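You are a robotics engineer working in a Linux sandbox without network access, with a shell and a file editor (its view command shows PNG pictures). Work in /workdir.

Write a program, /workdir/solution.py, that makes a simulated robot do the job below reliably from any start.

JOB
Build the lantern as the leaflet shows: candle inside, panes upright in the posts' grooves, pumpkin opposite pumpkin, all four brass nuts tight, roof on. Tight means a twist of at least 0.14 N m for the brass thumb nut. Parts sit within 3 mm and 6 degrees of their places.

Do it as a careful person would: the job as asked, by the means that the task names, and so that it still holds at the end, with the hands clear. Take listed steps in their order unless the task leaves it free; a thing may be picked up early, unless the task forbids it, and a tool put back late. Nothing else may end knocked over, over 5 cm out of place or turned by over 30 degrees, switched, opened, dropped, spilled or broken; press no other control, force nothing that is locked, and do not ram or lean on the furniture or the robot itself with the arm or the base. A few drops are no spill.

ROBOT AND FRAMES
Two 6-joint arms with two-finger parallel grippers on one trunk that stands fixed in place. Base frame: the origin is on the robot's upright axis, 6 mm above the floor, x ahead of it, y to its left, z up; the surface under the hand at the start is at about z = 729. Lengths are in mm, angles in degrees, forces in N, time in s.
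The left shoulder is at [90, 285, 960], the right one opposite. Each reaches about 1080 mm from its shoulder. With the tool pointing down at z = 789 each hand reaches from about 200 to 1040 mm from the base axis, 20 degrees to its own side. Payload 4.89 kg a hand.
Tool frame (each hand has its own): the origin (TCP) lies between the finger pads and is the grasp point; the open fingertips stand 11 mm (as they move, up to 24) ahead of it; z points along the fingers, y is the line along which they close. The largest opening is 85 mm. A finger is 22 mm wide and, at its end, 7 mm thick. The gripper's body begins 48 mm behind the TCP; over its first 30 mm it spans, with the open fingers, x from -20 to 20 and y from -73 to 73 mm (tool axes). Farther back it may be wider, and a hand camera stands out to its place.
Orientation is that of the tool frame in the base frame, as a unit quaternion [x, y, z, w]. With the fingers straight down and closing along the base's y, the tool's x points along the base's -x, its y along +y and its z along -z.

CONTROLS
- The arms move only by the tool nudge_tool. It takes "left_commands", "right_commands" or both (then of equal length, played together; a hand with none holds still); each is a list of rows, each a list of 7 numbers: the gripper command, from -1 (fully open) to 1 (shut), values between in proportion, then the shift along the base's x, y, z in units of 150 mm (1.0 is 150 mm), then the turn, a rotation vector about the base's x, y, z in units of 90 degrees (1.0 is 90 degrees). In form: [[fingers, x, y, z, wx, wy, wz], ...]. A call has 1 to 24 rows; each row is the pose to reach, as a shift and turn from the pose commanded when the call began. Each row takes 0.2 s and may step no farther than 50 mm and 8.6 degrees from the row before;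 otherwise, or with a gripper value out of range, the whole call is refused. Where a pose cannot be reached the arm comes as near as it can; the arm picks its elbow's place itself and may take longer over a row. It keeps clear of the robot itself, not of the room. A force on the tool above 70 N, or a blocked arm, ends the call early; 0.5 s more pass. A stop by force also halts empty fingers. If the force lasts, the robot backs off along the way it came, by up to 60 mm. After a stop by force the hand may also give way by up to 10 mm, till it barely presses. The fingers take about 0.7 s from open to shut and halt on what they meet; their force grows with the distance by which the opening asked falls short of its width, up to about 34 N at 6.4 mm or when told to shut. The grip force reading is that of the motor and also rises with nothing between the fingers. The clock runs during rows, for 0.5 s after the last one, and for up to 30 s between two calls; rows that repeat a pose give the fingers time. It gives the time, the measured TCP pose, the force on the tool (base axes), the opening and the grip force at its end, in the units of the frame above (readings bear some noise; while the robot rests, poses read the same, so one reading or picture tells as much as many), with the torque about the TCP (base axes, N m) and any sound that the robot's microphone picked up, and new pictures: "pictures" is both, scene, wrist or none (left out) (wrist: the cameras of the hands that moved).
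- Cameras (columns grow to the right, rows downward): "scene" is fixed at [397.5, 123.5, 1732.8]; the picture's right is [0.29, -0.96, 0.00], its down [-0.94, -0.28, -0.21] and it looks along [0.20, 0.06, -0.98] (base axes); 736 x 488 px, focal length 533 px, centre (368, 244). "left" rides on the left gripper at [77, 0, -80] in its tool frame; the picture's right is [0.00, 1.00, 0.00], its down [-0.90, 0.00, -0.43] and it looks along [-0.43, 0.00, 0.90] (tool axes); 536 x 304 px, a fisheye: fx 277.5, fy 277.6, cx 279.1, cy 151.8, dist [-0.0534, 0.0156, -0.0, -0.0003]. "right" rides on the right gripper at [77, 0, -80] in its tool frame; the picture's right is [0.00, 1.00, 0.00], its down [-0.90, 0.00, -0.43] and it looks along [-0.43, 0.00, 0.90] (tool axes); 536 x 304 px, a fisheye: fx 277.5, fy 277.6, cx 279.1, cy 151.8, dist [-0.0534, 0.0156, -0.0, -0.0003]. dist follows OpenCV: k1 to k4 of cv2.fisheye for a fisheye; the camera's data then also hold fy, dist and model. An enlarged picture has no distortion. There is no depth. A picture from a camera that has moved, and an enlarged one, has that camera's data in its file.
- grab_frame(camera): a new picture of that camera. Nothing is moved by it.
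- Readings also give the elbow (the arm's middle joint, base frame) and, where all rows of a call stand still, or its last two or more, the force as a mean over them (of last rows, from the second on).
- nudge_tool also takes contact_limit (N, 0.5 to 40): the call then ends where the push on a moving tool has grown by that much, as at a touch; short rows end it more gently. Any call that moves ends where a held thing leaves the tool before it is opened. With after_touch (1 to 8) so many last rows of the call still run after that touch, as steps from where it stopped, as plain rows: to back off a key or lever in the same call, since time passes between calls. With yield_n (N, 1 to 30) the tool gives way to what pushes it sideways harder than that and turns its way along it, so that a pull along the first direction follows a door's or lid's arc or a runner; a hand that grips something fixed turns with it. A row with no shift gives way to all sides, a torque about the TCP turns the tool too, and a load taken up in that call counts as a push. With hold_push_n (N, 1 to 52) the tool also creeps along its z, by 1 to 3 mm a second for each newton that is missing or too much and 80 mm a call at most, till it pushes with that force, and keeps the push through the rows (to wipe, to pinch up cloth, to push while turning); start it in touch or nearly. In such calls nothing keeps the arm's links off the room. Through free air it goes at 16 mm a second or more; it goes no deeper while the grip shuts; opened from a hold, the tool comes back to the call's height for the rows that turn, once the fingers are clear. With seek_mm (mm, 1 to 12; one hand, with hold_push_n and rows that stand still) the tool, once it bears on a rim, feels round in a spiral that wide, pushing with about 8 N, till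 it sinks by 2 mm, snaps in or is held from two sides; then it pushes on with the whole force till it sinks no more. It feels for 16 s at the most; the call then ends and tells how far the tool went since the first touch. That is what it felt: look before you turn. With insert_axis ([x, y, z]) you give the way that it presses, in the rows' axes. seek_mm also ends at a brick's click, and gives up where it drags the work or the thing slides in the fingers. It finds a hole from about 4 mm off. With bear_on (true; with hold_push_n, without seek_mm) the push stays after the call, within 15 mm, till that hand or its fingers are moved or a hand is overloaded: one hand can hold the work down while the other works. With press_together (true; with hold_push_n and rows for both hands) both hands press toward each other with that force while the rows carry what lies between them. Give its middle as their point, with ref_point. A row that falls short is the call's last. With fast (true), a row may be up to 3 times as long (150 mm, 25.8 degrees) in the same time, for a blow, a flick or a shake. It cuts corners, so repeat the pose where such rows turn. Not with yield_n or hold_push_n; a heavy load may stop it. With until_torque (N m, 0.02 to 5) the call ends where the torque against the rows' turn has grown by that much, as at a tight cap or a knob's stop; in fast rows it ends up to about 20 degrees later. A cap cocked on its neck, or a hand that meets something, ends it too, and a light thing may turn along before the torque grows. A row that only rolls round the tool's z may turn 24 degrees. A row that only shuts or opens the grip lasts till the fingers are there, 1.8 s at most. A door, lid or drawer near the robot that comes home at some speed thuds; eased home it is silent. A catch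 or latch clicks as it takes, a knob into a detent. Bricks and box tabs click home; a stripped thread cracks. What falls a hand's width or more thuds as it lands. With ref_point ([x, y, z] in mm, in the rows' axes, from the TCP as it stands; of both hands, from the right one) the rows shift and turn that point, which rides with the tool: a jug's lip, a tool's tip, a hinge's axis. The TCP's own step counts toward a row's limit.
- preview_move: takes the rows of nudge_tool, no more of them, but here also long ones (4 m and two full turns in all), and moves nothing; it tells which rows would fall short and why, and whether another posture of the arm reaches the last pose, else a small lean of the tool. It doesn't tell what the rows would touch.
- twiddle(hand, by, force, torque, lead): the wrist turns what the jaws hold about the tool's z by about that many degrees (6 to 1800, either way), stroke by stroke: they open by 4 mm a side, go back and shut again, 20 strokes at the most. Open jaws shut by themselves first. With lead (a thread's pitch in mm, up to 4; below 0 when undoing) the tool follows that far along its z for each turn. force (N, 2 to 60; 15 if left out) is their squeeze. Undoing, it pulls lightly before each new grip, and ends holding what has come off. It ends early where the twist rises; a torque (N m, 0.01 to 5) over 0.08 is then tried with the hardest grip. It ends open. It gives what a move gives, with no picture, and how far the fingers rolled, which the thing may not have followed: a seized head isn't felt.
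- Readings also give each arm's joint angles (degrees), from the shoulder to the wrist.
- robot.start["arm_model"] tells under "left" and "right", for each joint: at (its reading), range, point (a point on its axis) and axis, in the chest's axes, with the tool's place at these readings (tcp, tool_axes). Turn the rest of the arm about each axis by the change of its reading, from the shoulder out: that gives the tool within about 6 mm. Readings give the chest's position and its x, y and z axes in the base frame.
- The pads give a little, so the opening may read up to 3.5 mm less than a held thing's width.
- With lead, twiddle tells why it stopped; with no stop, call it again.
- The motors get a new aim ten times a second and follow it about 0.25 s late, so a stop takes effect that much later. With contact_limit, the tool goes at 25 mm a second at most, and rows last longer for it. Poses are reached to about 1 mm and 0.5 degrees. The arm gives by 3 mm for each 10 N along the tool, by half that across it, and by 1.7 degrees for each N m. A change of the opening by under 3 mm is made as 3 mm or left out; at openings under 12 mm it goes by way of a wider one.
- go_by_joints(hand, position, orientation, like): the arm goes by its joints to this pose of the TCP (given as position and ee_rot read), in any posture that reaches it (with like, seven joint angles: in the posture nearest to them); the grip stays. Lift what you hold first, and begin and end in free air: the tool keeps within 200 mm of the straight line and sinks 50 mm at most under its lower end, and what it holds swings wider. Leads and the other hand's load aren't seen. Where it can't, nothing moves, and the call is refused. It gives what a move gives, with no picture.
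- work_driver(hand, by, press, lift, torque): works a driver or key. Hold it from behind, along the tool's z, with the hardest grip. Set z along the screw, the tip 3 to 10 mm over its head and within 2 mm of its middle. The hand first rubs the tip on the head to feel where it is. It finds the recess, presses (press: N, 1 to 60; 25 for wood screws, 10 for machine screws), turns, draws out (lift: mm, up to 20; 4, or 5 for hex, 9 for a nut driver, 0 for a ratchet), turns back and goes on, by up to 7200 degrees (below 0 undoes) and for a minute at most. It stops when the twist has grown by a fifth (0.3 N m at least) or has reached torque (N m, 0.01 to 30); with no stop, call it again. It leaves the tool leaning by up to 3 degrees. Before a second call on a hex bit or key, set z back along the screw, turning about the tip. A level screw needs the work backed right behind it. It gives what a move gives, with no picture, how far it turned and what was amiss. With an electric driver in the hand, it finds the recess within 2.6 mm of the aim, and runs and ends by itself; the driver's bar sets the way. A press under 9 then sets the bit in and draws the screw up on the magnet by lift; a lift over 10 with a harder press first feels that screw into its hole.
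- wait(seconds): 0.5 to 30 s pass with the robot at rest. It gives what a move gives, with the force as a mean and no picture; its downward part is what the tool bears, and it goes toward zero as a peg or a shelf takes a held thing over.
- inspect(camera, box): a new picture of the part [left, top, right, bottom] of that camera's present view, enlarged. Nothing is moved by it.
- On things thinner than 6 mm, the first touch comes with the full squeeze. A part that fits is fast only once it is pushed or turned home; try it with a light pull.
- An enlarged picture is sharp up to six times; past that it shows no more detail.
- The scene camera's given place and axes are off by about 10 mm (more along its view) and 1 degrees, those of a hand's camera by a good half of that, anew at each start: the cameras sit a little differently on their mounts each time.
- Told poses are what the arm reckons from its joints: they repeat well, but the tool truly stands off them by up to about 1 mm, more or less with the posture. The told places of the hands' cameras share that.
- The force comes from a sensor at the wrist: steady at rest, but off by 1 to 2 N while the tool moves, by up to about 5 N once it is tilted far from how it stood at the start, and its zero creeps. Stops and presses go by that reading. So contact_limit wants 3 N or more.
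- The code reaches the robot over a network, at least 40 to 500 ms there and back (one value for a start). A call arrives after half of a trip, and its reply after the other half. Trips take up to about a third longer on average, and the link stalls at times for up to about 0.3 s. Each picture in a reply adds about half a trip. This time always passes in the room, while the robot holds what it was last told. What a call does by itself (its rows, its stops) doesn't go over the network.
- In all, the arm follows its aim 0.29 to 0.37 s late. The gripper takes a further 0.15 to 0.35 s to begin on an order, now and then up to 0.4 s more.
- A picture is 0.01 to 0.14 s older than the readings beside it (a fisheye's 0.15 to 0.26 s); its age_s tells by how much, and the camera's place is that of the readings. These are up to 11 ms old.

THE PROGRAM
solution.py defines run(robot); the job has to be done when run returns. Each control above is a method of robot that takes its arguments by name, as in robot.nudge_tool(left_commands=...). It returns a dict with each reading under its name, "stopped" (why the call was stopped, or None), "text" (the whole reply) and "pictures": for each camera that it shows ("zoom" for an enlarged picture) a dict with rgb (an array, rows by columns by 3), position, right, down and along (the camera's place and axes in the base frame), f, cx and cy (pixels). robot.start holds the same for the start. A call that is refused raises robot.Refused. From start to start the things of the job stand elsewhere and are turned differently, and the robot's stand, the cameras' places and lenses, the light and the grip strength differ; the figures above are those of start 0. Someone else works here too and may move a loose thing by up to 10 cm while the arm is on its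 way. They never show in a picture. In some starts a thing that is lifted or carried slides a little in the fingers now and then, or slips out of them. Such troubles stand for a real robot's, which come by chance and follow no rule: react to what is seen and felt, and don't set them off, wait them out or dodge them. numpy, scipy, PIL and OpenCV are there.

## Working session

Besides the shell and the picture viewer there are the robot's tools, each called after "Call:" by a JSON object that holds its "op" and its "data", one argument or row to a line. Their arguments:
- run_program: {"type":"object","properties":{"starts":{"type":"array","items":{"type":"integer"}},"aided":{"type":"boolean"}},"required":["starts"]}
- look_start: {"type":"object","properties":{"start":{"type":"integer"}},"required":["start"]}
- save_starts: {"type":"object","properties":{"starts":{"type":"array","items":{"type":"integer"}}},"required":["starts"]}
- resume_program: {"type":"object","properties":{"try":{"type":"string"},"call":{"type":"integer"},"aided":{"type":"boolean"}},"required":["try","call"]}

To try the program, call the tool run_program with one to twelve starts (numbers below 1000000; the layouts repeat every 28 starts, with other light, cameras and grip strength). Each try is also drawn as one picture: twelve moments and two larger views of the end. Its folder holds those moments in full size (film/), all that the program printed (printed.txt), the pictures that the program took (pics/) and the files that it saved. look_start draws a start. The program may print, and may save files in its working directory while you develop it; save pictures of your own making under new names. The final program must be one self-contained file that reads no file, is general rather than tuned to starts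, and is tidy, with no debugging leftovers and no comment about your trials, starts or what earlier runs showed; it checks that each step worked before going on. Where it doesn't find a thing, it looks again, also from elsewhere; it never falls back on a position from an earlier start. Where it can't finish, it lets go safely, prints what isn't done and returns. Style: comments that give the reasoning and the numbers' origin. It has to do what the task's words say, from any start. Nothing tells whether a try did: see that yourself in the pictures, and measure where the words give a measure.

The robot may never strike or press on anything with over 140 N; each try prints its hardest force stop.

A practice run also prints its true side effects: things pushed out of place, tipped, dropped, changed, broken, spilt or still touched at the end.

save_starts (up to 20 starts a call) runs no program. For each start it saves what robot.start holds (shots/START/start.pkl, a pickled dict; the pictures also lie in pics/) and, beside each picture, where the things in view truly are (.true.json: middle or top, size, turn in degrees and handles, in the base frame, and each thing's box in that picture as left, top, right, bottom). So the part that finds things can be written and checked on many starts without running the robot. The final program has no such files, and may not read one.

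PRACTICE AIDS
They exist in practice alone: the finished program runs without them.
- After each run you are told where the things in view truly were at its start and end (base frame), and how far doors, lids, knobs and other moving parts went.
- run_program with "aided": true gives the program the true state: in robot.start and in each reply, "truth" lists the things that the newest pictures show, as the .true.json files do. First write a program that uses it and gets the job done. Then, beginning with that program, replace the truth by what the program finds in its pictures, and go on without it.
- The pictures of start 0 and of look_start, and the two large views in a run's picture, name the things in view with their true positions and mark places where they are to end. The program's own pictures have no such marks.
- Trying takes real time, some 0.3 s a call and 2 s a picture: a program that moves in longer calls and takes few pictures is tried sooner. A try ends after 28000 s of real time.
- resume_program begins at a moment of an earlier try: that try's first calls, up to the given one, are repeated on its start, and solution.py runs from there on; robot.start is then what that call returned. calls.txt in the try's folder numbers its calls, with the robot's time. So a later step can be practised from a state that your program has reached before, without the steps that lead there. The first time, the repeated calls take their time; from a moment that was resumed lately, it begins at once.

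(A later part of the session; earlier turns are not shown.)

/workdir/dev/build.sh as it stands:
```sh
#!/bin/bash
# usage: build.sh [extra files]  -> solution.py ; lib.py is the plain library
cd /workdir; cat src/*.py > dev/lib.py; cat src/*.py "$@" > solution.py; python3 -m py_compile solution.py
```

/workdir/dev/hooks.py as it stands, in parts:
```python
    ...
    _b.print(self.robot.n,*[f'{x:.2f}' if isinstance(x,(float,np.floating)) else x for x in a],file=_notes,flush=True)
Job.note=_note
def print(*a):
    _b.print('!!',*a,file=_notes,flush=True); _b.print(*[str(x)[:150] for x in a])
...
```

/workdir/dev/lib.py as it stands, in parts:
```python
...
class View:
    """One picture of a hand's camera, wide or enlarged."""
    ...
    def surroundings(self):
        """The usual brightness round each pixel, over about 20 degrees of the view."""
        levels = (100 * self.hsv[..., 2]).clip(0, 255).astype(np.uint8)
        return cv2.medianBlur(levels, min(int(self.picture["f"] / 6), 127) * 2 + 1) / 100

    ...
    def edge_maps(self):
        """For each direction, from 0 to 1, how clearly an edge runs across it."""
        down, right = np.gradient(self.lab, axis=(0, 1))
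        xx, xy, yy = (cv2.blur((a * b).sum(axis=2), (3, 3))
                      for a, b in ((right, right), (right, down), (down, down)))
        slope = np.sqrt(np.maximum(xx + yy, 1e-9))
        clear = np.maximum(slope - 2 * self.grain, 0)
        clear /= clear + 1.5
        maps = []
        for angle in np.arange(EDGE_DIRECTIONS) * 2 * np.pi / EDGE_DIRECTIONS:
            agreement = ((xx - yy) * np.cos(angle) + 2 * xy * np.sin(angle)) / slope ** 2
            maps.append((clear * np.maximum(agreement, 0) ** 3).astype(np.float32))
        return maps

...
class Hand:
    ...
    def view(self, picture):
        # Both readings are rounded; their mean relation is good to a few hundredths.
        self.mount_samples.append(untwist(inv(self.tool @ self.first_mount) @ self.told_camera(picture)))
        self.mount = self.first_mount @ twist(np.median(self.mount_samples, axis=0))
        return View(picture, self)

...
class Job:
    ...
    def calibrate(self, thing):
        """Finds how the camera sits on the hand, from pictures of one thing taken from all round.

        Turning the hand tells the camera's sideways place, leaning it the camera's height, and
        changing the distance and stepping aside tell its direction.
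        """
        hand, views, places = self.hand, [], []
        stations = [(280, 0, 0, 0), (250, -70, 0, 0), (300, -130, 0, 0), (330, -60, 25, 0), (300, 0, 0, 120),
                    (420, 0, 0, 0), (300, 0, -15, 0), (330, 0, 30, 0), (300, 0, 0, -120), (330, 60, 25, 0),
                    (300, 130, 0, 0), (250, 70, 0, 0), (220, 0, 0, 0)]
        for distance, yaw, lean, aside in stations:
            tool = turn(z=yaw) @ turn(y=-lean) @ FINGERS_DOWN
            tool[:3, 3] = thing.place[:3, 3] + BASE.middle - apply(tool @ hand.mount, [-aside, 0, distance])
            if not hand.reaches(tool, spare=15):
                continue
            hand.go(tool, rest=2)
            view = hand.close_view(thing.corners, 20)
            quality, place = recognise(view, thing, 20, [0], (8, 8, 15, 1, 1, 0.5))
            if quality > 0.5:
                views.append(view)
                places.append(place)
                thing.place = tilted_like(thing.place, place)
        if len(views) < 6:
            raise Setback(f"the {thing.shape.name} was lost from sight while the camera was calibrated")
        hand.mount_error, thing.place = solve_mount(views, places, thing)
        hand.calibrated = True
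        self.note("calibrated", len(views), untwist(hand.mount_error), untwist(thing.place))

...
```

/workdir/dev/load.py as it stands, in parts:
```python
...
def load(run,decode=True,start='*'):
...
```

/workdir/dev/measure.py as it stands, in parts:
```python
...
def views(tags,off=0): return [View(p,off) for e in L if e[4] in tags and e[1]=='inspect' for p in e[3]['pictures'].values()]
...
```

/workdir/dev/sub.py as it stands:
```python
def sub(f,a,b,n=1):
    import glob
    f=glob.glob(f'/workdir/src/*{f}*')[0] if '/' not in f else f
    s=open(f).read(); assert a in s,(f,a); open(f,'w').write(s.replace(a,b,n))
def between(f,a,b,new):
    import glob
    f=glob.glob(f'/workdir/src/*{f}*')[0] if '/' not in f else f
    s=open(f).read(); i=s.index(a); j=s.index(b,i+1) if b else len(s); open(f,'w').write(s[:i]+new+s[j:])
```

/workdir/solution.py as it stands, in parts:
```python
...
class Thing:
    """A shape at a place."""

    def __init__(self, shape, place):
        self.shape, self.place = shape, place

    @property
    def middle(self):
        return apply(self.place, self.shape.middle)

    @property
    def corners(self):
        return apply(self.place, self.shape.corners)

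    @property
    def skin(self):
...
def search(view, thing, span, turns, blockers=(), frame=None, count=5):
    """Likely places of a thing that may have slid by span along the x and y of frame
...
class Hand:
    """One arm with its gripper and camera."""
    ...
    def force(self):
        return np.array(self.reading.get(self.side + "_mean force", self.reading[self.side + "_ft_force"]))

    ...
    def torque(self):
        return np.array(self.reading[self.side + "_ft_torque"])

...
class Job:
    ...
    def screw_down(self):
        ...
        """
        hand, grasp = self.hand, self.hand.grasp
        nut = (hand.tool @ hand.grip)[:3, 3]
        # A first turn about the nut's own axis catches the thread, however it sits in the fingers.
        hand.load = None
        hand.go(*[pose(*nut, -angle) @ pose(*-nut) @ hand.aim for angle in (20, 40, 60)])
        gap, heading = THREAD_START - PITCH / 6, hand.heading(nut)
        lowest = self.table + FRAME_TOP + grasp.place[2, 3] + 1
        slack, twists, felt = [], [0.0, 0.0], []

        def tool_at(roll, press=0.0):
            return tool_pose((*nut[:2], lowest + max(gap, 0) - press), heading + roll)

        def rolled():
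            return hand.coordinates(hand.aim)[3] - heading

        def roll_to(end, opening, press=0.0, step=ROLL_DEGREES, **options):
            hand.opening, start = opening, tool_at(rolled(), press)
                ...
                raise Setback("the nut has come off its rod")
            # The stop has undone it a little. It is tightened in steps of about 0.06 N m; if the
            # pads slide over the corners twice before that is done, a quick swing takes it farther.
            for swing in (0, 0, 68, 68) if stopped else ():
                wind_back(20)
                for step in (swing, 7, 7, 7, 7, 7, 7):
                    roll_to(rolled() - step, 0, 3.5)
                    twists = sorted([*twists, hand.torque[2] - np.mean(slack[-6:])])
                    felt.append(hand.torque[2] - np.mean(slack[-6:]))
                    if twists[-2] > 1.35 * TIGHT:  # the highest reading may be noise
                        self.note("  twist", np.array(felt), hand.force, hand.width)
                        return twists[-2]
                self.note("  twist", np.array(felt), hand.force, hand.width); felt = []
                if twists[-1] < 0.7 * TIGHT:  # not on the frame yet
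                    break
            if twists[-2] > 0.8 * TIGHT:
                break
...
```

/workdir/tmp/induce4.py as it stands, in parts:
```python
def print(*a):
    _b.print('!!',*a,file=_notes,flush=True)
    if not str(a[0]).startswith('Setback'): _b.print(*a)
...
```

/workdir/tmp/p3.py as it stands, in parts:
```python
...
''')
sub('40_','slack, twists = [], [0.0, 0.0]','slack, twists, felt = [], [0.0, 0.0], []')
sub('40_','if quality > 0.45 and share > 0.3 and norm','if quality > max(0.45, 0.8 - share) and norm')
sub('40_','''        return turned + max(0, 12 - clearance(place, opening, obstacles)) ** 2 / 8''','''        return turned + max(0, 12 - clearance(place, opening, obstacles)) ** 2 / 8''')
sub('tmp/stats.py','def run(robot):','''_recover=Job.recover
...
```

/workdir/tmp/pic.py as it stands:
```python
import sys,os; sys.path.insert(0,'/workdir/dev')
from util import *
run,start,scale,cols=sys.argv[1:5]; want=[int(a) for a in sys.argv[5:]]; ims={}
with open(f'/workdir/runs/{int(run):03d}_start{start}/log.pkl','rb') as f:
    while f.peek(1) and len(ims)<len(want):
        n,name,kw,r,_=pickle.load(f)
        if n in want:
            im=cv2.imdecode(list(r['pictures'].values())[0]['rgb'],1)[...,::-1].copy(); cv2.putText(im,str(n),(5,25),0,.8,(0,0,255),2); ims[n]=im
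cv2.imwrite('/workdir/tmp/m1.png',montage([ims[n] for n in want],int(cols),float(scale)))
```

```bash
cd /workdir && cat > dev/replay.py <<'EOF'
"""replay.py run start [module]: runs the program on the logged replies, as long as it makes the same calls"""
import sys,pickle,resource,time,cv2,runpy,numpy as np
run,start=map(int,sys.argv[1:3]); M=runpy.run_path(sys.argv[3] if len(sys.argv)>3 else '/workdir/dev/lib.py')
f=open(f'/workdir/runs/{run:03d}_start{start}/log.pkl','rb')
class End(Exception): pass
def nxt():
    if not f.peek(1): raise End('log ends')
    n,name,kw,r,_=pickle.load(f)
    for p in r['pictures'].values(): p['rgb']=cv2.imdecode(p['rgb'],1)
    return n,name,kw,r
class R:
    class Refused(Exception): pass
    start=nxt()[3]; n=0; worst=0; peak=0
    def __getattr__(s,name):
        def call(**kw):
            m=resource.getrusage(0).ru_maxrss//1024
            if m>R.peak+25: R.peak=m; print(f'{R.n}:{m}MB',end=' ')
            R.n,nm,k,r=nxt()
            if nm!=name or set(k)!=set(kw): raise End(f'differs {nm} {name}')
            for key in k:
                if 'commands' in key:
                    if len(k[key])!=len(kw[key]): raise End('rows differ')
                    R.worst=max(R.worst,abs(np.array(k[key])-kw[key]).max())
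            return r
        return call
M['Job'].note=lambda *a:None; M['Job'].checkpoint=lambda *a:None
try: M['run'](R())
except End as e: print(e)
print('calls',R.n,'worst',R.worst,'MB',resource.getrusage(0).ru_maxrss//1024,'cpu',round(time.process_time()))
EOF
dev/build.sh; python3 dev/replay.py 41 120; python3 dev/replay.py 41 121
```

```text
0:98MB 25:215MB 27:251MB 35:281MB 39:319MB 43:353MB 47:388MB 51:424MB log ends
calls 53 worst 0 MB 441 cpu 6
0:99MB 25:215MB 27:251MB 35:281MB 39:320MB 43:354MB 47:387MB 51:415MB 53:443MB Setback: the candle is not as it was seen.
Setback: the left hand did not arrive: stopped in row 5 (left hand): the held thing left the tool; the commanded pose is now the measured one.
The lantern is built.
calls 739 worst 0 MB 462 cpu 83
```

```bash
cd /workdir && cat > tmp/e.py <<'EOF'
from sub import *
sub('40_','''                views.append(view)
                places.append(place)''','''                views.append(View(view.picture, hand))  # without its bulky edge maps
                places.append(place)''')
EOF
PYTHONPATH=dev python3 tmp/e.py; dev/build.sh; python3 dev/replay.py 41 121
cat > tmp/e.py <<'EOF'
from sub import *
sub('20_','''For each direction, from 0 to 1, how''','''For each direction, from 0 to 255, how''')
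sub('20_','''maps.append((clear * np.maximum(agreement, 0) ** 3).astype(np.float32))''','''maps.append((255 * clear * np.maximum(agreement, 0) ** 3).round().astype(np.uint8))''')
sub('20_','''* 2 + 1) / 100''','''* 2 + 1) / np.float32(100)''')
EOF
PYTHONPATH=dev python3 tmp/e.py; dev/build.sh; python3 dev/replay.py 41 121; python3 dev/digest.py 41 -q | cut -c1-260 | grep -v "^==\|not as it was"
```

```text
0:98MB 25:215MB 27:251MB Setback: the candle is not as it was seen.
116:312MB 215:346MB Setback: the left hand did not arrive: stopped in row 5 (left hand): the held thing left the tool; the commanded pose is now the measured one.
The lantern is built.
calls 739 worst 0 MB 346 cpu 87
0:99MB 25:204MB Setback: the candle is not as it was seen.
116:253MB Setback: the left hand did not arrive: stopped in row 5 (left hand): the held thing left the tool; the commanded pose is now the measured one.
The lantern is built.
calls 739 worst 0 MB 258 cpu 83
508 roof?.77/.00 v1 ok !!The lantern is built. twists 0.26 0.25 0.26 0.25
561 roof?.83/.98 !!the left hand did not arrive: stopped in row 5 (left hand): the held thing left the tool; 
596 strays.60/.57 roof?.09/.00 roof?.08/.00 roof?.87/.97 v6 v1 ok !!The lantern is built. twists 0.22 0.24 0.23 0.23
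154 post?.83/.83 v96 v3 v3 v3 v3 v3 v3 v0 ok
220 post?.88/.84 v96 v96 v96 v3 v-0 ok
564 roof?.87/.00 v0 ok !!The lantern is built. twists 0.27 0.26 0.27 0.24
165 post?.93/.69 v4 v3 v3 v3 v1 ok
302 leaf?.72/.83 ANY.93t0 v0 ok
576 roof?.74/.00 L0.55 v1 sits.92/0.13 !!The lantern is built. twists 0.22 0.21 0.21 0.22 0.19 0.22
118 post?.96/.88 v96 v96 v3 v3 v3 v3 v-0 ok
174 post?.88/.93 v96 v96 v2 v3 v3 v3 v3 v-0 ok
657 strays.53/.54 roof?.04/.00 roof?.05/.01 roof?.82/.78 v1 ok !!The lantern is built. twists 0.2 0.17 0.19 0.19 0.18 0.17 0.21 0.2 0.19 0.2 0.21 0.2 0.21
211 post?.93/.95 v96 v96 v96 v96 v0 ok
508 nut?.85/.87 TURN(q0.23|q0.24 -0.04 9.08 0.07) !!the nut has turned in the fingers. TURN(q0.24|q0.26 -0.01 -11.78 0.54)
636 roof?.75/.99 v0 sits.93/0.15 !!The lantern is built. twists 0.24 0.23 0.24 0.23
603 roof?.76/.99 v1 sits.95/0.17 !!The lantern is built. twists 0.15 0.15 0.17 0.17 0.15 0.17 0.17 0.17 0.17 0.17 0.17 0.2 0.16 0.14 0.16 0.15
560 roof?.85/.96 v0 sits.94/0.14 !!The lantern is built. twists 0.22 0.19 0.22 0.24
94 post?.87/.77 v2 v3 v3 v3 v3 v3 v3 v-0 ok
600 roof?.73/.99 v1 sits.96/0.33 !!The lantern is built. twists 0.27 0.25 0.22 0.29
101 post?.91/.73 v96 v96 s(.66 3.11) v95 v95 v95 v95 v2 ok
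159 post?.90/.79 !!the left hand did not arrive: stopped in row 1 (left hand): the held thing left the tool; 
195 strays.49/.31 post?.35/.01t90 ANY.00t0 post?.51/.00 ANY.36t1 post?.89/.85 v96 v3 v3 v3 v3 v3 v3 v-0 ok
645 roof?.68/.99 ANY.88t0 SLID(q0.72 0.08 3.08) v0 ok !!The lantern is built. twists 0.23 0.22 0.23 0.24
 leaflet.63 lantern?.90 twists
108 strays.28/.32 candle?.94/.00t90 ANY.29t45 candle?.87/.80 cal13 candle?.83/.77 stop4(y-27 l0>l0) v-1
164 strays.28/.32 candle?.94/.00t90 ANY.19t44 candle?.87/.81 v-0 sits.62/0.38
194 post?.91/.84 v3 v2 v3 v3 v3 v3 v3 v-0 ok
399 leaf?.82/.97 !!the left hand did not arrive: stopped in row 5 (left hand): the held thing left the tool; 
596 nut?.92/.71 stop5(y49 l15>l15) TURN(q0.6|q0.83 3.28 -3.35 -0.21) v1
716 roof?.86/.99 v1 sits.95/0.19 !!The lantern is built. twists 0.22 0.23 0.24 0.2
```

```bash
cd /workdir; awk '$1>=508 && $1<=530' runs/041_start115/notes.txt | cut -c1-160; python3 tmp/pic.py 41 115 0.55 4 $(awk '$1>=508 && $1<=530 && ($2=="load" || $2=="again"){print $1}' runs/041_start115/notes.txt)
```

```text
508 checkpoint
510 nut? 0.85 0.87 [479.57 146.13 740.47 0.00 0.00 -0.14] 0.00
510   cost 0.00
513   again 0.87 [-0.35 0.27 0.36 -0.00 0.00 -0.03]
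516   gripped 19.50 [-0.33 0.00 -0.01 0.23 0.00 0.05] [0.26 -0.43 1.60]
517   low [17.00 51.55] [17.00 51.55] [164.46 105.76]
521   load [0.08 0.58 28.29 -0.28 -0.00 0.78] 0.23 0.24 [3.98 0.21 -12.60 -0.04 9.08 0.07] 16.80
523   load [-1.44 0.09 0.00 0.01 -0.00 0.04] 0.24 0.26 [4.36 0.30 7.06 -0.01 -11.78 0.54] 16.80
```

View /workdir/tmp/m1.png

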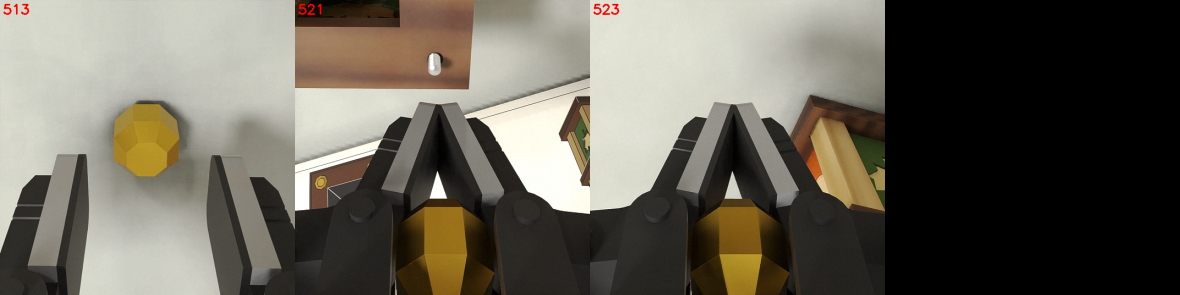

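```bash
cd /workdir && cat > tmp/e.py <<'EOF'
from sub import *
between('30_','    @property\n    def force(self):','    @property\n    def torque','')
sub('/workdir/dev/hooks.py','Job.note=_note','''Job.note=_note
Hand.force=property(lambda self:np.array(self.reading.get(self.side + "_mean force", self.reading[self.side + "_ft_force"])))''')
sub('40_','''        slack, twists, felt = [], [0.0, 0.0], []
''','''        slack, twists = [], [0.0, 0.0]
        felt = []  # DEV
''')
sub('40_','felt.append(hand.torque[2] - np.mean(slack[-6:]))','felt.append(hand.torque[2] - np.mean(slack[-6:]))  # DEV')
EOF
PYTHONPATH=dev python3 tmp/e.py
cat > dev/final.py <<'EOF'
"""writes the clean solution.py from src/ and lists unused names and long lines"""
import glob,re,ast,collections
text=''.join(open(f).read() for f in sorted(glob.glob('/workdir/src/*.py')))
text=''.join(l for l in text.splitlines(True) if not re.search(r'self\.note\(|self\.checkpoint\(|# DEV',l)).rstrip()+'\n'
open('/workdir/solution.py','w').write(text); tree=ast.parse(text)
loads=collections.Counter(n.id if isinstance(n,ast.Name) else n.attr for n in ast.walk(tree) if isinstance(n,(ast.Name,ast.Attribute)) and isinstance(n.ctx,ast.Load))
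for n in ast.walk(tree):
    name=n.name if isinstance(n,(ast.FunctionDef,ast.ClassDef)) else (n.id if isinstance(n,ast.Name) else n.attr) if isinstance(n,(ast.Name,ast.Attribute)) else None
    if name and not loads[name] and name not in('_','__init__','run'): print('unused',name,n.lineno)
    if isinstance(n,ast.FunctionDef):
        L={m.id for m in ast.walk(n) if isinstance(m,ast.Name) and isinstance(m.ctx,ast.Load)}
        for x in ({m.id for m in ast.walk(n) if isinstance(m,ast.Name)}|{a.arg for a in n.args.args})-L-{'_'}: print('unused local',x,n.name)
print(text.count('\n'),'lines; long:',[(i+1,len(l)) for i,l in enumerate(text.split('\n')) if len(l)>120])
EOF
python3 dev/final.py; python3 dev/replay.py 41 115 solution.py; awk 'length>120{print NR": "$0}' solution.py
```

```text
2033 lines; long: [(541, 121), (714, 124), (1207, 124), (1331, 121), (1420, 121), (1599, 127), (1660, 123), (1725, 135), (1730, 121), (1861, 128), (1869, 129), (1910, 127), (1953, 123)]
0:98MB 25:203MB Setback: the nut has turned in the fingers.
The lantern is built.
calls 661 worst 0 MB 224 cpu 54
541:             for solid in thing.shape.solids[:7 if thing.shape.name == "hand" else None]:  # the rest is behind the camera
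714:                                                polish=False, updating="deferred", vectorized=True) for seed in range(tries)]
1207:         across = [Grasp(attitude, self.width, *way) for way in itertools.product(self.points, self.depths, (0, 180), leans)]
1331:         detour = [pose(*-self.corner.place[:2, 0] * max(0, self.from_leaflet(end[:3, 3])[0] + 20)) @ end for end in ends]
1420:         own = [norm((points - thing.middle)[:, :2], axis=1) < thing.radius + 15 for thing in (*self.loose, self.lantern)]
1599:                     and all(self.builder.reaches(place, max(40, radius)) and self.hand.reaches(place, 20) for place in above)):
1660:             min(30, self.room(shift @ place, Thing(thing.shape, shift @ thing.place), obstacles)) for shift in shifts))[-1]
1725:         grid = itertools.product(np.linspace(SWEEP_ROWS[0], SWEEP_ROWS[-1], 4), np.linspace(-SWEEP_WIDTH / 2, SWEEP_WIDTH / 2, 6), [0])
1730:             ways.append((-LOW * length - CARRY * norm((goal - apply(end @ hand.grip, hand.load.middle))[:2]), bend, end))
1861:         return [(number, way) for number, seat in enumerate(self.open_seats.get(shape, [])) for way in equivalents(shape, seat)]
1869:             cost, choice = self.best_way(hand.grasp, [self.lantern.place @ raised(way, 10) for _, way in ways], self.obstacles())
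1910:             return hand.play([hand.aim, hand.aim, start, *hand.path(start, tool_at(end, press), step_degrees=step)], **options)
1953:             if quality > max(0.45, 0.8 - share) and norm(apply(off, shape.middle) - shape.middle) < 3 and tilt_of(off) < 6:
```

```bash
cd /workdir && cat dev/final.py && cat dev/sub.py && awk 'length>120 {print FILENAME": "FNR": "$0}' src/*.py; wc -l src/*.py solution.py
```

```text
"""writes the clean solution.py from src/ and lists unused names and long lines"""
import glob,re,ast,collections
text=''.join(open(f).read() for f in sorted(glob.glob('/workdir/src/*.py')))
text=''.join(l for l in text.splitlines(True) if not re.search(r'self\.note\(|self\.checkpoint\(|# DEV',l)).rstrip()+'\n'
open('/workdir/solution.py','w').write(text); tree=ast.parse(text)
loads=collections.Counter(n.id if isinstance(n,ast.Name) else n.attr for n in ast.walk(tree) if isinstance(n,(ast.Name,ast.Attribute)) and isinstance(n.ctx,ast.Load))
for n in ast.walk(tree):
    name=n.name if isinstance(n,(ast.FunctionDef,ast.ClassDef)) else (n.id if isinstance(n,ast.Name) else n.attr) if isinstance(n,(ast.Name,ast.Attribute)) else None
    if name and not loads[name] and name not in('_','__init__','run'): print('unused',name,n.lineno)
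    if isinstance(n,ast.FunctionDef):
        L={m.id for m in ast.walk(n) if isinstance(m,ast.Name) and isinstance(m.ctx,ast.Load)}
        for x in ({m.id for m in ast.walk(n) if isinstance(m,ast.Name)}|{a.arg for a in n.args.args})-L-{'_'}: print('unused local',x,n.name)
print(text.count('\n'),'lines; long:',[(i+1,len(l)) for i,l in enumerate(text.split('\n')) if len(l)>120])
def sub(f,a,b,n=1):
    import glob
    f=glob.glob(f'/workdir/src/*{f}*')[0] if '/' not in f else f
    s=open(f).read(); assert a in s,(f,a); open(f,'w').write(s.replace(a,b,n))
def between(f,a,b,new):
    import glob
    f=glob.glob(f'/workdir/src/*{f}*')[0] if '/' not in f else f
    s=open(f).read(); i=s.index(a); j=s.index(b,i+1) if b else len(s); open(f,'w').write(s[:i]+new+s[j:])
src/20_view.py: 105:             for solid in thing.shape.solids[:7 if thing.shape.name == "hand" else None]:  # the rest is behind the camera
src/25_fit.py: 106:                                                polish=False, updating="deferred", vectorized=True) for seed in range(tries)]
src/35_kit.py: 110:         across = [Grasp(attitude, self.width, *way) for way in itertools.product(self.points, self.depths, (0, 180), leans)]
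src/40_job.py: 81:         detour = [pose(*-self.corner.place[:2, 0] * max(0, self.from_leaflet(end[:3, 3])[0] + 20)) @ end for end in ends]
src/40_job.py: 172:         own = [norm((points - thing.middle)[:, :2], axis=1) < thing.radius + 15 for thing in (*self.loose, self.lantern)]
src/40_job.py: 356:                     and all(self.builder.reaches(place, max(40, radius)) and self.hand.reaches(place, 20) for place in above)):
src/40_job.py: 401:         self.note("  cost", least, *([self.hand.coordinates(place @ choice[0].place) for place in (thing.place, choice[1])] if choice[1] is not None else []))
src/40_job.py: 418:             min(30, self.room(shift @ place, Thing(thing.shape, shift @ thing.place), obstacles)) for shift in shifts))[-1]
src/40_job.py: 487:         grid = itertools.product(np.linspace(SWEEP_ROWS[0], SWEEP_ROWS[-1], 4), np.linspace(-SWEEP_WIDTH / 2, SWEEP_WIDTH / 2, 6), [0])
src/40_job.py: 492:             ways.append((-LOW * length - CARRY * norm((goal - apply(end @ hand.grip, hand.load.middle))[:2]), bend, end))
src/40_job.py: 519:         self.note("  load", untwist(inv(view.tool) @ place @ inv(view.grip)), quality, free, untwist(inv(place) @ knocked), self.hand.width)
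src/40_job.py: 630:         return [(number, way) for number, seat in enumerate(self.open_seats.get(shape, [])) for way in equivalents(shape, seat)]
src/40_job.py: 638:             cost, choice = self.best_way(hand.grasp, [self.lantern.place @ raised(way, 10) for _, way in ways], self.obstacles())
src/40_job.py: 680:             return hand.play([hand.aim, hand.aim, start, *hand.path(start, tool_at(end, press), step_degrees=step)], **options)
src/40_job.py: 728:             if quality > max(0.45, 0.8 - share) and norm(apply(off, shape.middle) - shape.middle) < 3 and tilt_of(off) < 6:
    25 src/00_head.py
   411 src/10_geometry.py
   172 src/20_view.py
   265 src/25_fit.py
   224 src/30_arm.py
   154 src/35_kit.py
   809 src/40_job.py
  2033 solution.py
  4093 total
```

```bash
cd /workdir && sed -n 1,520p solution.py
```

```text
"""Builds the harvest lantern in the leaflet's order: candle, posts, pumpkin panes,
leaf panes, frame, nuts, roof.

Parts are found by colour in a sweep of wide pictures and then measured by fitting
their edges to enlarged ones. The fits have about 0.7 mm of play a side, so the
hand's camera is first calibrated on the lantern's base, and both the lantern and
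the part in the fingers are measured anew before each part goes in. Lengths are in
mm, angles in degrees; poses are 4 x 4 matrices in the base frame, which is first
turned so that the table lies ahead.
"""
import contextlib
import functools
import itertools

import cv2
import numpy as np
from scipy import ndimage, optimize
from scipy.spatial import ConvexHull
from scipy.spatial.transform import Rotation


class Setback(Exception):
    """A step did not work; its text tells what was seen or felt."""


# ---------------------------------------------------------------- poses

inv = np.linalg.inv
norm = np.linalg.norm
UP = np.array([0.0, 0.0, 1.0])


def twist(motion):
    """The pose for a shift (first three numbers) and a rotation vector (last three)."""
    result = np.eye(4)
    result[:3, :3] = Rotation.from_rotvec(motion[3:], degrees=True).as_matrix()
    result[:3, 3] = motion[:3]
    return result


def untwist(place):
    return np.r_[place[:3, 3], Rotation.from_matrix(place[:3, :3]).as_rotvec(degrees=True)]


def pose(x=0.0, y=0.0, z=0.0, yaw=0.0):
    return twist([x, y, z, 0, 0, yaw])


def turn(x=0.0, y=0.0, z=0.0):
    return twist([0, 0, 0, x, y, z])


def raised(place, height):
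    return pose(z=height) @ place


def apply(place, points):
    return np.asarray(points) @ place[:3, :3].T + place[:3, 3]


def yaw_of(place):
    return np.degrees(np.arctan2(place[1, 0], place[0, 0]))


def tilt_of(place):
    return np.degrees(np.arccos(np.clip(place[2, 2], -1, 1)))


def tilted_like(model, place):
    """That place, with exactly the tilt of the model."""
    return pose(*place[:3, 3], yaw_of(place @ inv(model))) @ pose(*-model[:3, 3]) @ model


def wrap(angle, period=360.0):
    return (angle + period / 2) % period - period / 2


def best(options):
    """Of (score, ...) tuples, the one with the highest score."""
    return max(options, key=lambda option: option[0])


QUARTERS = [turn(z=90 * k) for k in range(4)]


# ---------------------------------------------------------------- shapes

def rectangle(width, depth=None, middle=(0, 0)):
    half = np.array([width, width if depth is None else depth]) / 2
    return half * [[1, 1], [-1, 1], [-1, -1], [1, -1]] + middle


def polygon(radius, corners, middle=(0, 0)):
    angles = np.arange(corners) * 2 * np.pi / corners
    return radius * np.c_[np.cos(angles), np.sin(angles)] + middle


def at_height(outline, z):
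    return np.c_[outline, np.full(len(outline), float(z))]


class Solid:
    """A convex body; it hides edges from a camera and stands in the hand's way."""

    def __init__(self, corners):
        hull = ConvexHull(corners)
        self.corners = hull.points[hull.vertices]
        self.triangles = hull.points[hull.simplices]
        self.planes = np.unique(hull.equations.round(5), axis=0)

    def heights(self, points):
        """For each face, how far the points lie outside it."""
        return (np.inner(self.planes[:, :3], points).T + self.planes[:, 3]).T

    def distance(self, points):
        return self.heights(points).max(axis=0)

    def hides(self, points, eye):
        # The body is shrunk by 0.1 mm, so that it does not hide its own near edges.
        start, end = self.heights(points) + 0.1, self.heights([eye]) + 0.1
        crossing = start / np.where(start == end, 1e-9, start - end)
        enters = np.where(start > 0, np.where(end > 0, 2.0, crossing), 0.0).max(axis=0)
        leaves = np.where((start <= 0) & (end > 0), crossing, 1.0).min(axis=0)
        return enters < leaves

    def skin(self, spacing):
        """Points all over the surface, about that far apart."""
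        points = []
        for triangle in self.triangles:
            n = int(norm(triangle - np.roll(triangle, 1, axis=0), axis=1).max() / spacing) + 1
            shares = [(i, j, n - i - j) for i in range(n + 1) for j in range(n + 1 - i)]
            points.append(np.array(shares) @ triangle / n)
        points = np.vstack(points)
        _, keep = np.unique((points / spacing).round(), axis=0, return_index=True)
        return np.vstack([self.corners, points[keep]])


class Shape:
    """A part's bodies and visible edges. Its origin is the middle of its foot.

    period is the least turn about its upright axis that leaves it looking the same
    (0 for a round part), spacing the distance between the points of an edge, and
    fewest their least number.
    """

    def __init__(self, name, colour=None, period=360, spacing=4.0, fewest=1):
        self.name, self.colour, self.period, self.spacing, self.fewest = name, colour, period, spacing, fewest
        self.solids, self.cylinders = [], []
        self.points, self.tangents = np.zeros((0, 3)), np.zeros((0, 3))

    def add_edge(self, points, tangents):
        self.points = np.vstack([self.points, points])
        self.tangents = np.vstack([self.tangents, tangents])

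    def line(self, start, end):
        length = norm(end - start)
        count = max(self.fewest, round(length / self.spacing))
        shares = 0.08 + 0.84 * (np.arange(count)[:, None] + 0.5) / count  # corners blur
        self.add_edge(start + shares * (end - start), np.tile((end - start) / length, (count, 1)))

    def loop(self, outline, z):
        corners = at_height(outline, z)
        for start, end in zip(corners, np.roll(corners, -1, axis=0)):
            self.line(start, end)

    def circle(self, radius, z, middle=(0, 0)):
        spokes = polygon(1.0, max(12, round(2 * np.pi * radius / self.spacing)))
        self.add_edge(at_height(radius * spokes + middle, z), at_height(spokes[:, ::-1] * [-1, 1], 0))

    def body(self, *levels):
        self.solids.append(Solid(np.vstack([at_height(*level) for level in levels])))

    def faceted(self, *levels, solid=True):
        """A body with flat faces between outlines, each given as (outline, height)."""
        for level in levels:
            self.loop(*level)
        for lower, upper in zip(levels, levels[1:]):
            for start, end in zip(at_height(*lower), at_height(*upper)):
                self.line(start, end)
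        if solid:
            self.body(*levels)

    def cylinder(self, radius, foot, top, middle=(0, 0)):
        self.cylinders.append((np.array(middle, float), radius, foot, top))
        self.body((polygon(radius, 16, middle), foot), (polygon(radius, 16, middle), top))

    def include(self, shape, seat):
        """Adds another shape that stands upright on that seat."""
        if shape is not NUT:  # a nut's edges lie wherever its thread has left them
            self.add_edge(apply(seat, shape.points[::2]), shape.tangents[::2] @ seat[:3, :3].T)
        self.solids += [Solid(apply(seat, solid.corners)) for solid in shape.solids]
        self.cylinders += [(apply(seat, [*middle, 0])[:2], radius, foot + seat[2, 3], top + seat[2, 3])
                           for middle, radius, foot, top in shape.cylinders]

    def edges(self, eye):
        """Edge points and their directions; a cylinder's outline depends on the eye."""
        points, tangents = [self.points], [self.tangents]
        for middle, radius, foot, top in self.cylinders:
            toward = eye[:2] - middle
            if norm(toward) < 1.5 * radius:
                continue
            heights = np.linspace(foot, top, max(4, round((top - foot) / self.spacing)) + 2)[1:-1]
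            for side in (-1, 1):
                angle = np.arctan2(toward[1], toward[0]) + side * np.arccos(radius / norm(toward))
                limb = middle + radius * np.array([np.cos(angle), np.sin(angle)])
                points.append(np.c_[np.tile(limb, (len(heights), 1)), heights])
                tangents.append(np.tile(UP, (len(heights), 1)))
        return np.vstack(points), np.vstack(tangents)

    def corners(self):
        return np.vstack([solid.corners for solid in self.solids])

    def skin(self):
        return np.vstack([solid.skin(5.0) for solid in self.solids])

    def foot(self):
        """The same bodies, with only their lowest edges."""
        shape, lowest = Shape(self.name), self.points[:, 2] == 0
        shape.solids = self.solids
        shape.add_edge(self.points[lowest], self.tangents[lowest])
        return shape

    def middle(self):
        return UP * self.corners[:, 2].max() / 2


# The kit's sizes, triangulated from enlarged pictures of its parts.
RODS = rectangle(80.0)
DECK = 18.0          # top of the base's board
RING_TOP = 24.0      # rim of the candle's ring
SHANK_TOP, ROD_TOP = 110.0, 124.0  # between them lies the thread
SOCKET_FLOOR = 14.8  # the posts stand in square sockets, 21.6 wide
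POST_HEIGHT = 89.7
PANE_WIDTH, PANE_THICKNESS, PANE_HEIGHT = 68.5, 4.0, 86.0
FRAME_WIDTH, FRAME_WINDOW, FRAME_HEIGHT = 110.0, 51.0, 10.0
POST_TOP = SOCKET_FLOOR + POST_HEIGHT
FRAME_TOP = POST_TOP + FRAME_HEIGHT
SPIGOT = 6.0         # the roof's plug, which goes into the frame's window
RACK_FLOOR, RACK_TOP = 6.0, 21.5


def base_shape():
    shape = Shape("base", "walnut", 90, 5.0)
    shape.faceted((rectangle(115.8), 2.0), (rectangle(115.8), DECK - 0.3))
    for rod in RODS:
        shape.loop(rectangle(21.7, middle=rod), DECK)
        shape.cylinder(2.35, DECK, ROD_TOP, rod)
    shape.circle(19.7, RING_TOP)
    shape.circle(23.0, RING_TOP)
    return shape


def candle_shape():
    shape = Shape("candle", "cream", 0, 2.5)
    shape.cylinder(19.0, 0.0, 43.0)
    shape.circle(19.0, 0.0)
    shape.circle(17.6, 45.0)
    shape.cylinder(3.9, 49.5, 52.0)  # the flame's belly
    shape.body((polygon(2.0, 8), 45.0), (polygon(3.8, 8), 51.0), (polygon(0.5, 8), 61.0))
    shape.middle = 22.5 * UP  # of the wax
    return shape


def post_shape():
    """The grooves, 5.4 wide and 5 deep, open toward its x and y."""
    shape = Shape("post", "pine", 360, 1.6)
    outline = np.array([[10, -10], [10, -2.7], [5, -2.7], [5, 2.7], [10, 2.7], [10, 10],
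                        [2.7, 10], [2.7, 5], [-2.7, 5], [-2.7, 10], [-10, 10], [-10, -10]])
    for z in (0.0, POST_HEIGHT):
        shape.loop(outline, z)
        shape.circle(3.2, z)
    shape.spacing = 8.0
    for foot, top in zip(at_height(outline, 0.0), at_height(outline, POST_HEIGHT)):
        shape.line(foot, top)
    shape.body((outline, 0.0), (outline, POST_HEIGHT))
    return shape


def pane_shape(name, colour):
    # The hand's camera sees it edge-on, where only the short edges tell its place.
    shape = Shape(name, colour, 180, 7.0, fewest=10)
    outline = rectangle(PANE_WIDTH, PANE_THICKNESS)
    shape.faceted((outline, 0.0), (outline, PANE_HEIGHT))
    return shape


def rack_shape():
    shape = Shape("rack", "pine", 180, 5.0)
    shape.faceted((rectangle(90, 170), 0.0), (rectangle(90, 170), RACK_TOP))
    return shape


def frame_shape():
    shape = Shape("frame", "walnut", 90, 4.0)
    for width in (FRAME_WIDTH, FRAME_WINDOW):
        shape.faceted((rectangle(width), 0.0), (rectangle(width), FRAME_HEIGHT), solid=False)
    bar = rectangle(FRAME_WIDTH, (FRAME_WIDTH - FRAME_WINDOW) / 2, (0, (FRAME_WIDTH + FRAME_WINDOW) / 4))
    for outline in (bar, -bar, bar[:, ::-1], -bar[:, ::-1]):
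        shape.body((outline, 0.0), (outline, FRAME_HEIGHT))
    for rod in RODS:
        shape.circle(3.2, FRAME_HEIGHT, rod)
    return shape


def nut_shape():
    """Eight-sided, 18.5 across the flats, which face its x and y."""
    shape = Shape("nut", "brass", 45, 1.5)
    octagon = polygon(1.0, 16)[1::2]
    shape.faceted(*[(radius * octagon, z) for radius, z in ((7.5, 0), (10, 4), (10, 14), (6, 19))])
    shape.circle(2.6, 0.0)
    return shape


def roof_shape():
    shape = Shape("roof", "black", 90, 3.0)
    shape.faceted((rectangle(49.7), 0.0), (rectangle(49.7), SPIGOT))
    shape.faceted((rectangle(60), SPIGOT), (rectangle(60), 9.0), (rectangle(18), 22.0))
    shape.cylinder(8.5, 29.0, 38.0)
    shape.circle(6.0, 41.0)
    shape.body((polygon(5.0, 8), 22.0), (polygon(5.9, 8), 41.0))
    return shape


def tip_shape():
    """What a rod shows over the frame."""
    shape = Shape("rod's tip", spacing=0.8)
    shape.cylinder(2.5, 0.0, 10.0)
    shape.circle(2.5, 0.0)
    shape.circle(2.5, 10.0)
    return shape


def leaflet_shape():
    """Level sections through the pictures in its two lower rows; it leans back along its x."""
    shape = Shape("leaflet")
    for x, z, size, columns in ((25, 37, 64, (-100, 100)), (73, 101, 46, (-150, -50, 50, 150))):
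        for outline in (rectangle(size, middle=(x, y)) for y in columns):
            shape.body((outline, z - 5), (outline, z + 5))
    return shape


def corner_shape():
    """The leaflet's A3 board, with 6 mm to spare, and the walls behind it and at its left."""
    shape = Shape("corner")
    shape.body((rectangle(196, 432, (90, 0)), 0.0), (rectangle(12, 432, (182, 0)), 248.0))
    for wall in (rectangle(400, 3000, (370, 0)), rectangle(3000, 400, (0, 740))):
        shape.body((wall, -500.0), (wall, 1500.0))
    return shape


BASE, CANDLE, POST, RACK = base_shape(), candle_shape(), post_shape(), rack_shape()
PUMPKIN, LEAF = pane_shape("pumpkin pane", "orange"), pane_shape("leaf pane", "green")
FRAME, NUT, ROOF = frame_shape(), nut_shape(), roof_shape()
TIP, LEAFLET, CORNER = tip_shape(), leaflet_shape(), corner_shape()
PANES = (PUMPKIN, LEAF)


def fingertip(opening):
    """How far the tips stand ahead of the TCP: 11 open, 24 shut, on links of 57 mm."""
    return np.sqrt(57.15 ** 2 - (opening / 2 - 5.5) ** 2) - 32.5


@functools.lru_cache(maxsize=None)
def gripper_shape(opening):
    """The hand in its tool frame, as measured in pictures from the other hand."""
    shape = Shape("hand")
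    tip, inner = fingertip(opening), opening / 2

    def slab(half_width, profile):
        shape.solids.append(Solid([(x, y, z) for x in (-half_width, half_width) for y, z in profile]))

    for side in (-1, 1):
        slab(11, rectangle(7.5, 37.5, (side * (inner + 3.75), tip - 18.75)))  # pad
        slab(8, rectangle(6, 32, (side * (inner + 10.5), tip - 22)))          # its back
        linkage = [(inner, tip - 37), (inner + 14, tip - 34), (inner + 31, tip - 43),
                   (max(inner + 31, 64), -70), (62, -90), (6, -72)]
        slab(18, np.array(linkage) * [side, 1])
    shape.body((rectangle(40, 50), -48), (rectangle(40, 80), -75), (rectangle(40, 80), -92))
    shape.body((polygon(40, 12), -90), (polygon(40, 12), -200))
    shape.body((rectangle(46, 44, (82, 0)), -72), (rectangle(72, 44, (69, 0)), -115))   # camera, with a margin
    shape.body((rectangle(26, 40, (-42, 0)), -76), (rectangle(26, 40, (-42, 0)), -115))  # its plug
    return shape


class Thing:
    """A shape at a place."""

    def __init__(self, shape, place):
        self.shape, self.place = shape, place

    @property
    def middle(self):
        return apply(self.place, self.shape.middle)

    @property
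    def corners(self):
        return apply(self.place, self.shape.corners)

    @property
    def skin(self):
        return apply(self.place, self.shape.skin)

    @property
    def radius(self):
        """Seen from above."""
        return norm((self.corners - self.middle)[:, :2], axis=1).max()

    @property
    def upright(self):
        return tilt_of(self.place) < 3

    def distance(self, points):
        local = apply(inv(self.place), points)
        return np.min([solid.distance(local) for solid in self.shape.solids], axis=0)

    def overlaps(self, other):
        return norm((self.middle - other.middle)[:2]) < 15 or self.distance(other.skin).min() < -6

    def covers(self, other):
        """Whether the other thing is over this one's board."""
        return self.distance([*other.middle[:2], self.place[2, 3] + 10]) < 4

    def hides(self, points, eye):
        to_local = inv(self.place)
        points, eye = apply(to_local, points), apply(to_local, eye)
        hidden = np.zeros(len(points), bool)
        for solid in self.shape.solids:
            if solid.distance(eye) > 15:  # nearer than that is only the camera's own housing
                hidden |= solid.hides(points, eye)
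        return hidden


# ---------------------------------------------------------------- pictures

# Ranges of hue, saturation and brightness, with the grey table taken as white.
COLOURS = {
    "walnut": ((8, 30), (0.15, 0.62), (0.2, 1.0)),
    "pine": ((29, 43), (0.22, 0.68), (0.35, 2.0)),
    "orange": ((10, 30), (0.6, 1.0), (0.3, 2.0)),
    "green": ((62, 102), (0.22, 0.9), (0.15, 1.1)),
    "brass": ((38, 54), (0.5, 1.0), (0.35, 2.0)),
    "cream": ((28, 65), (0.065, 0.28), (0.7, 2.0)),
    "amber": ((25, 52), (0.3, 1.0), (0.3, 2.0)),
    "vivid": ((8, 110), (0.24, 1.0), (0.15, 2.0)),
    "grey": ((0, 360), (0.0, 0.12), (0.55, 1.3)),
    "black": ((0, 360), (0.0, 0.22), (0.05, 0.58)),
}
EDGE_DIRECTIONS = 12


def fisheye_pixels(lens, local):
    """OpenCV's fisheye model, for points in the camera's frame."""
    off_axis = np.maximum(np.hypot(local[..., 0], local[..., 1]), 1e-9)
    angle = np.minimum(np.arctan2(off_axis, local[..., 2]), 1.6)
    bent = angle * (1 + sum(k * angle ** (2 * i + 2) for i, k in enumerate(lens["dist"])))
    return local[..., :2] * (bent / off_axis)[..., None] * [lens["f"], lens["fy"]] + [lens["cx"], lens["cy"]]


def sample(image, pixels):
    pixels = np.asarray(pixels, np.float32)
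    return cv2.remap(image, pixels[..., 0], pixels[..., 1], cv2.INTER_LINEAR, borderMode=cv2.BORDER_REPLICATE)


class View:
    """One picture of a hand's camera, wide or enlarged."""

    def __init__(self, picture, hand):
        self.picture, self.hand = picture, hand
        self.told = hand.told_camera(picture)
        self.opening, self.load, self.grip = round(hand.width), hand.load, hand.grip

    @property
    def camera(self):
        return self.told @ self.hand.mount_error

    @property
    def tool(self):
        return self.told @ inv(self.hand.mount)

    @property
    def gripper(self):
        return Thing(gripper_shape(self.opening), self.tool)

    @property
    def held(self):
        return [Thing(self.load, self.tool @ self.grip)] if self.load else []

    def pixels(self, points, camera=None):
        local = apply(inv(self.camera if camera is None else camera), points)
        if "dist" in self.picture:
            return fisheye_pixels(self.picture, local)
        centre = [self.picture["cx"], self.picture["cy"]]
        return local[..., :2] / np.maximum(local[..., 2:], 1.0) * self.picture["f"] + centre

    def inside(self, pixels, margin=4):
        rows, columns = self.picture["rgb"].shape[:2]
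        return np.all((pixels >= margin) & (pixels < [columns - margin, rows - margin]), axis=-1)

    def scale(self, point):
        """Pixels per mm at that point."""
        return self.picture["f"] / norm(point - self.camera[:3, 3])

    def hsv(self):
        """Colours relative to the table's grey, which takes out the camera's cast and gain."""
        rgb = self.picture["rgb"].astype(np.float32)
        some = rgb[::4, ::4].reshape(-1, 3)
        red, green, blue = some.T
        grey = ((some.min(axis=1) > 90) & (np.ptp(some, axis=1) < 0.27 * some.max(axis=1))
                & (2 * green - red - blue < 0.12 * green))  # not the green table next door
        white = np.median(some[grey], axis=0) if grey.any() else some.mean(axis=0)
        shaded = (some.max(axis=1) < 250) & (abs(blue - green * white[2] / white[1]) < 0.03 * green) & (green > 90)
        if white[0] > 250 and shaded.any():  # the red is clipped, but shadows still tell its share
            white[0] = max(white[0], white[1] * np.median(red[shaded] / green[shaded]))
        return cv2.cvtColor(cv2.GaussianBlur(rgb / white, (0, 0), 0.8), cv2.COLOR_RGB2HSV)
```

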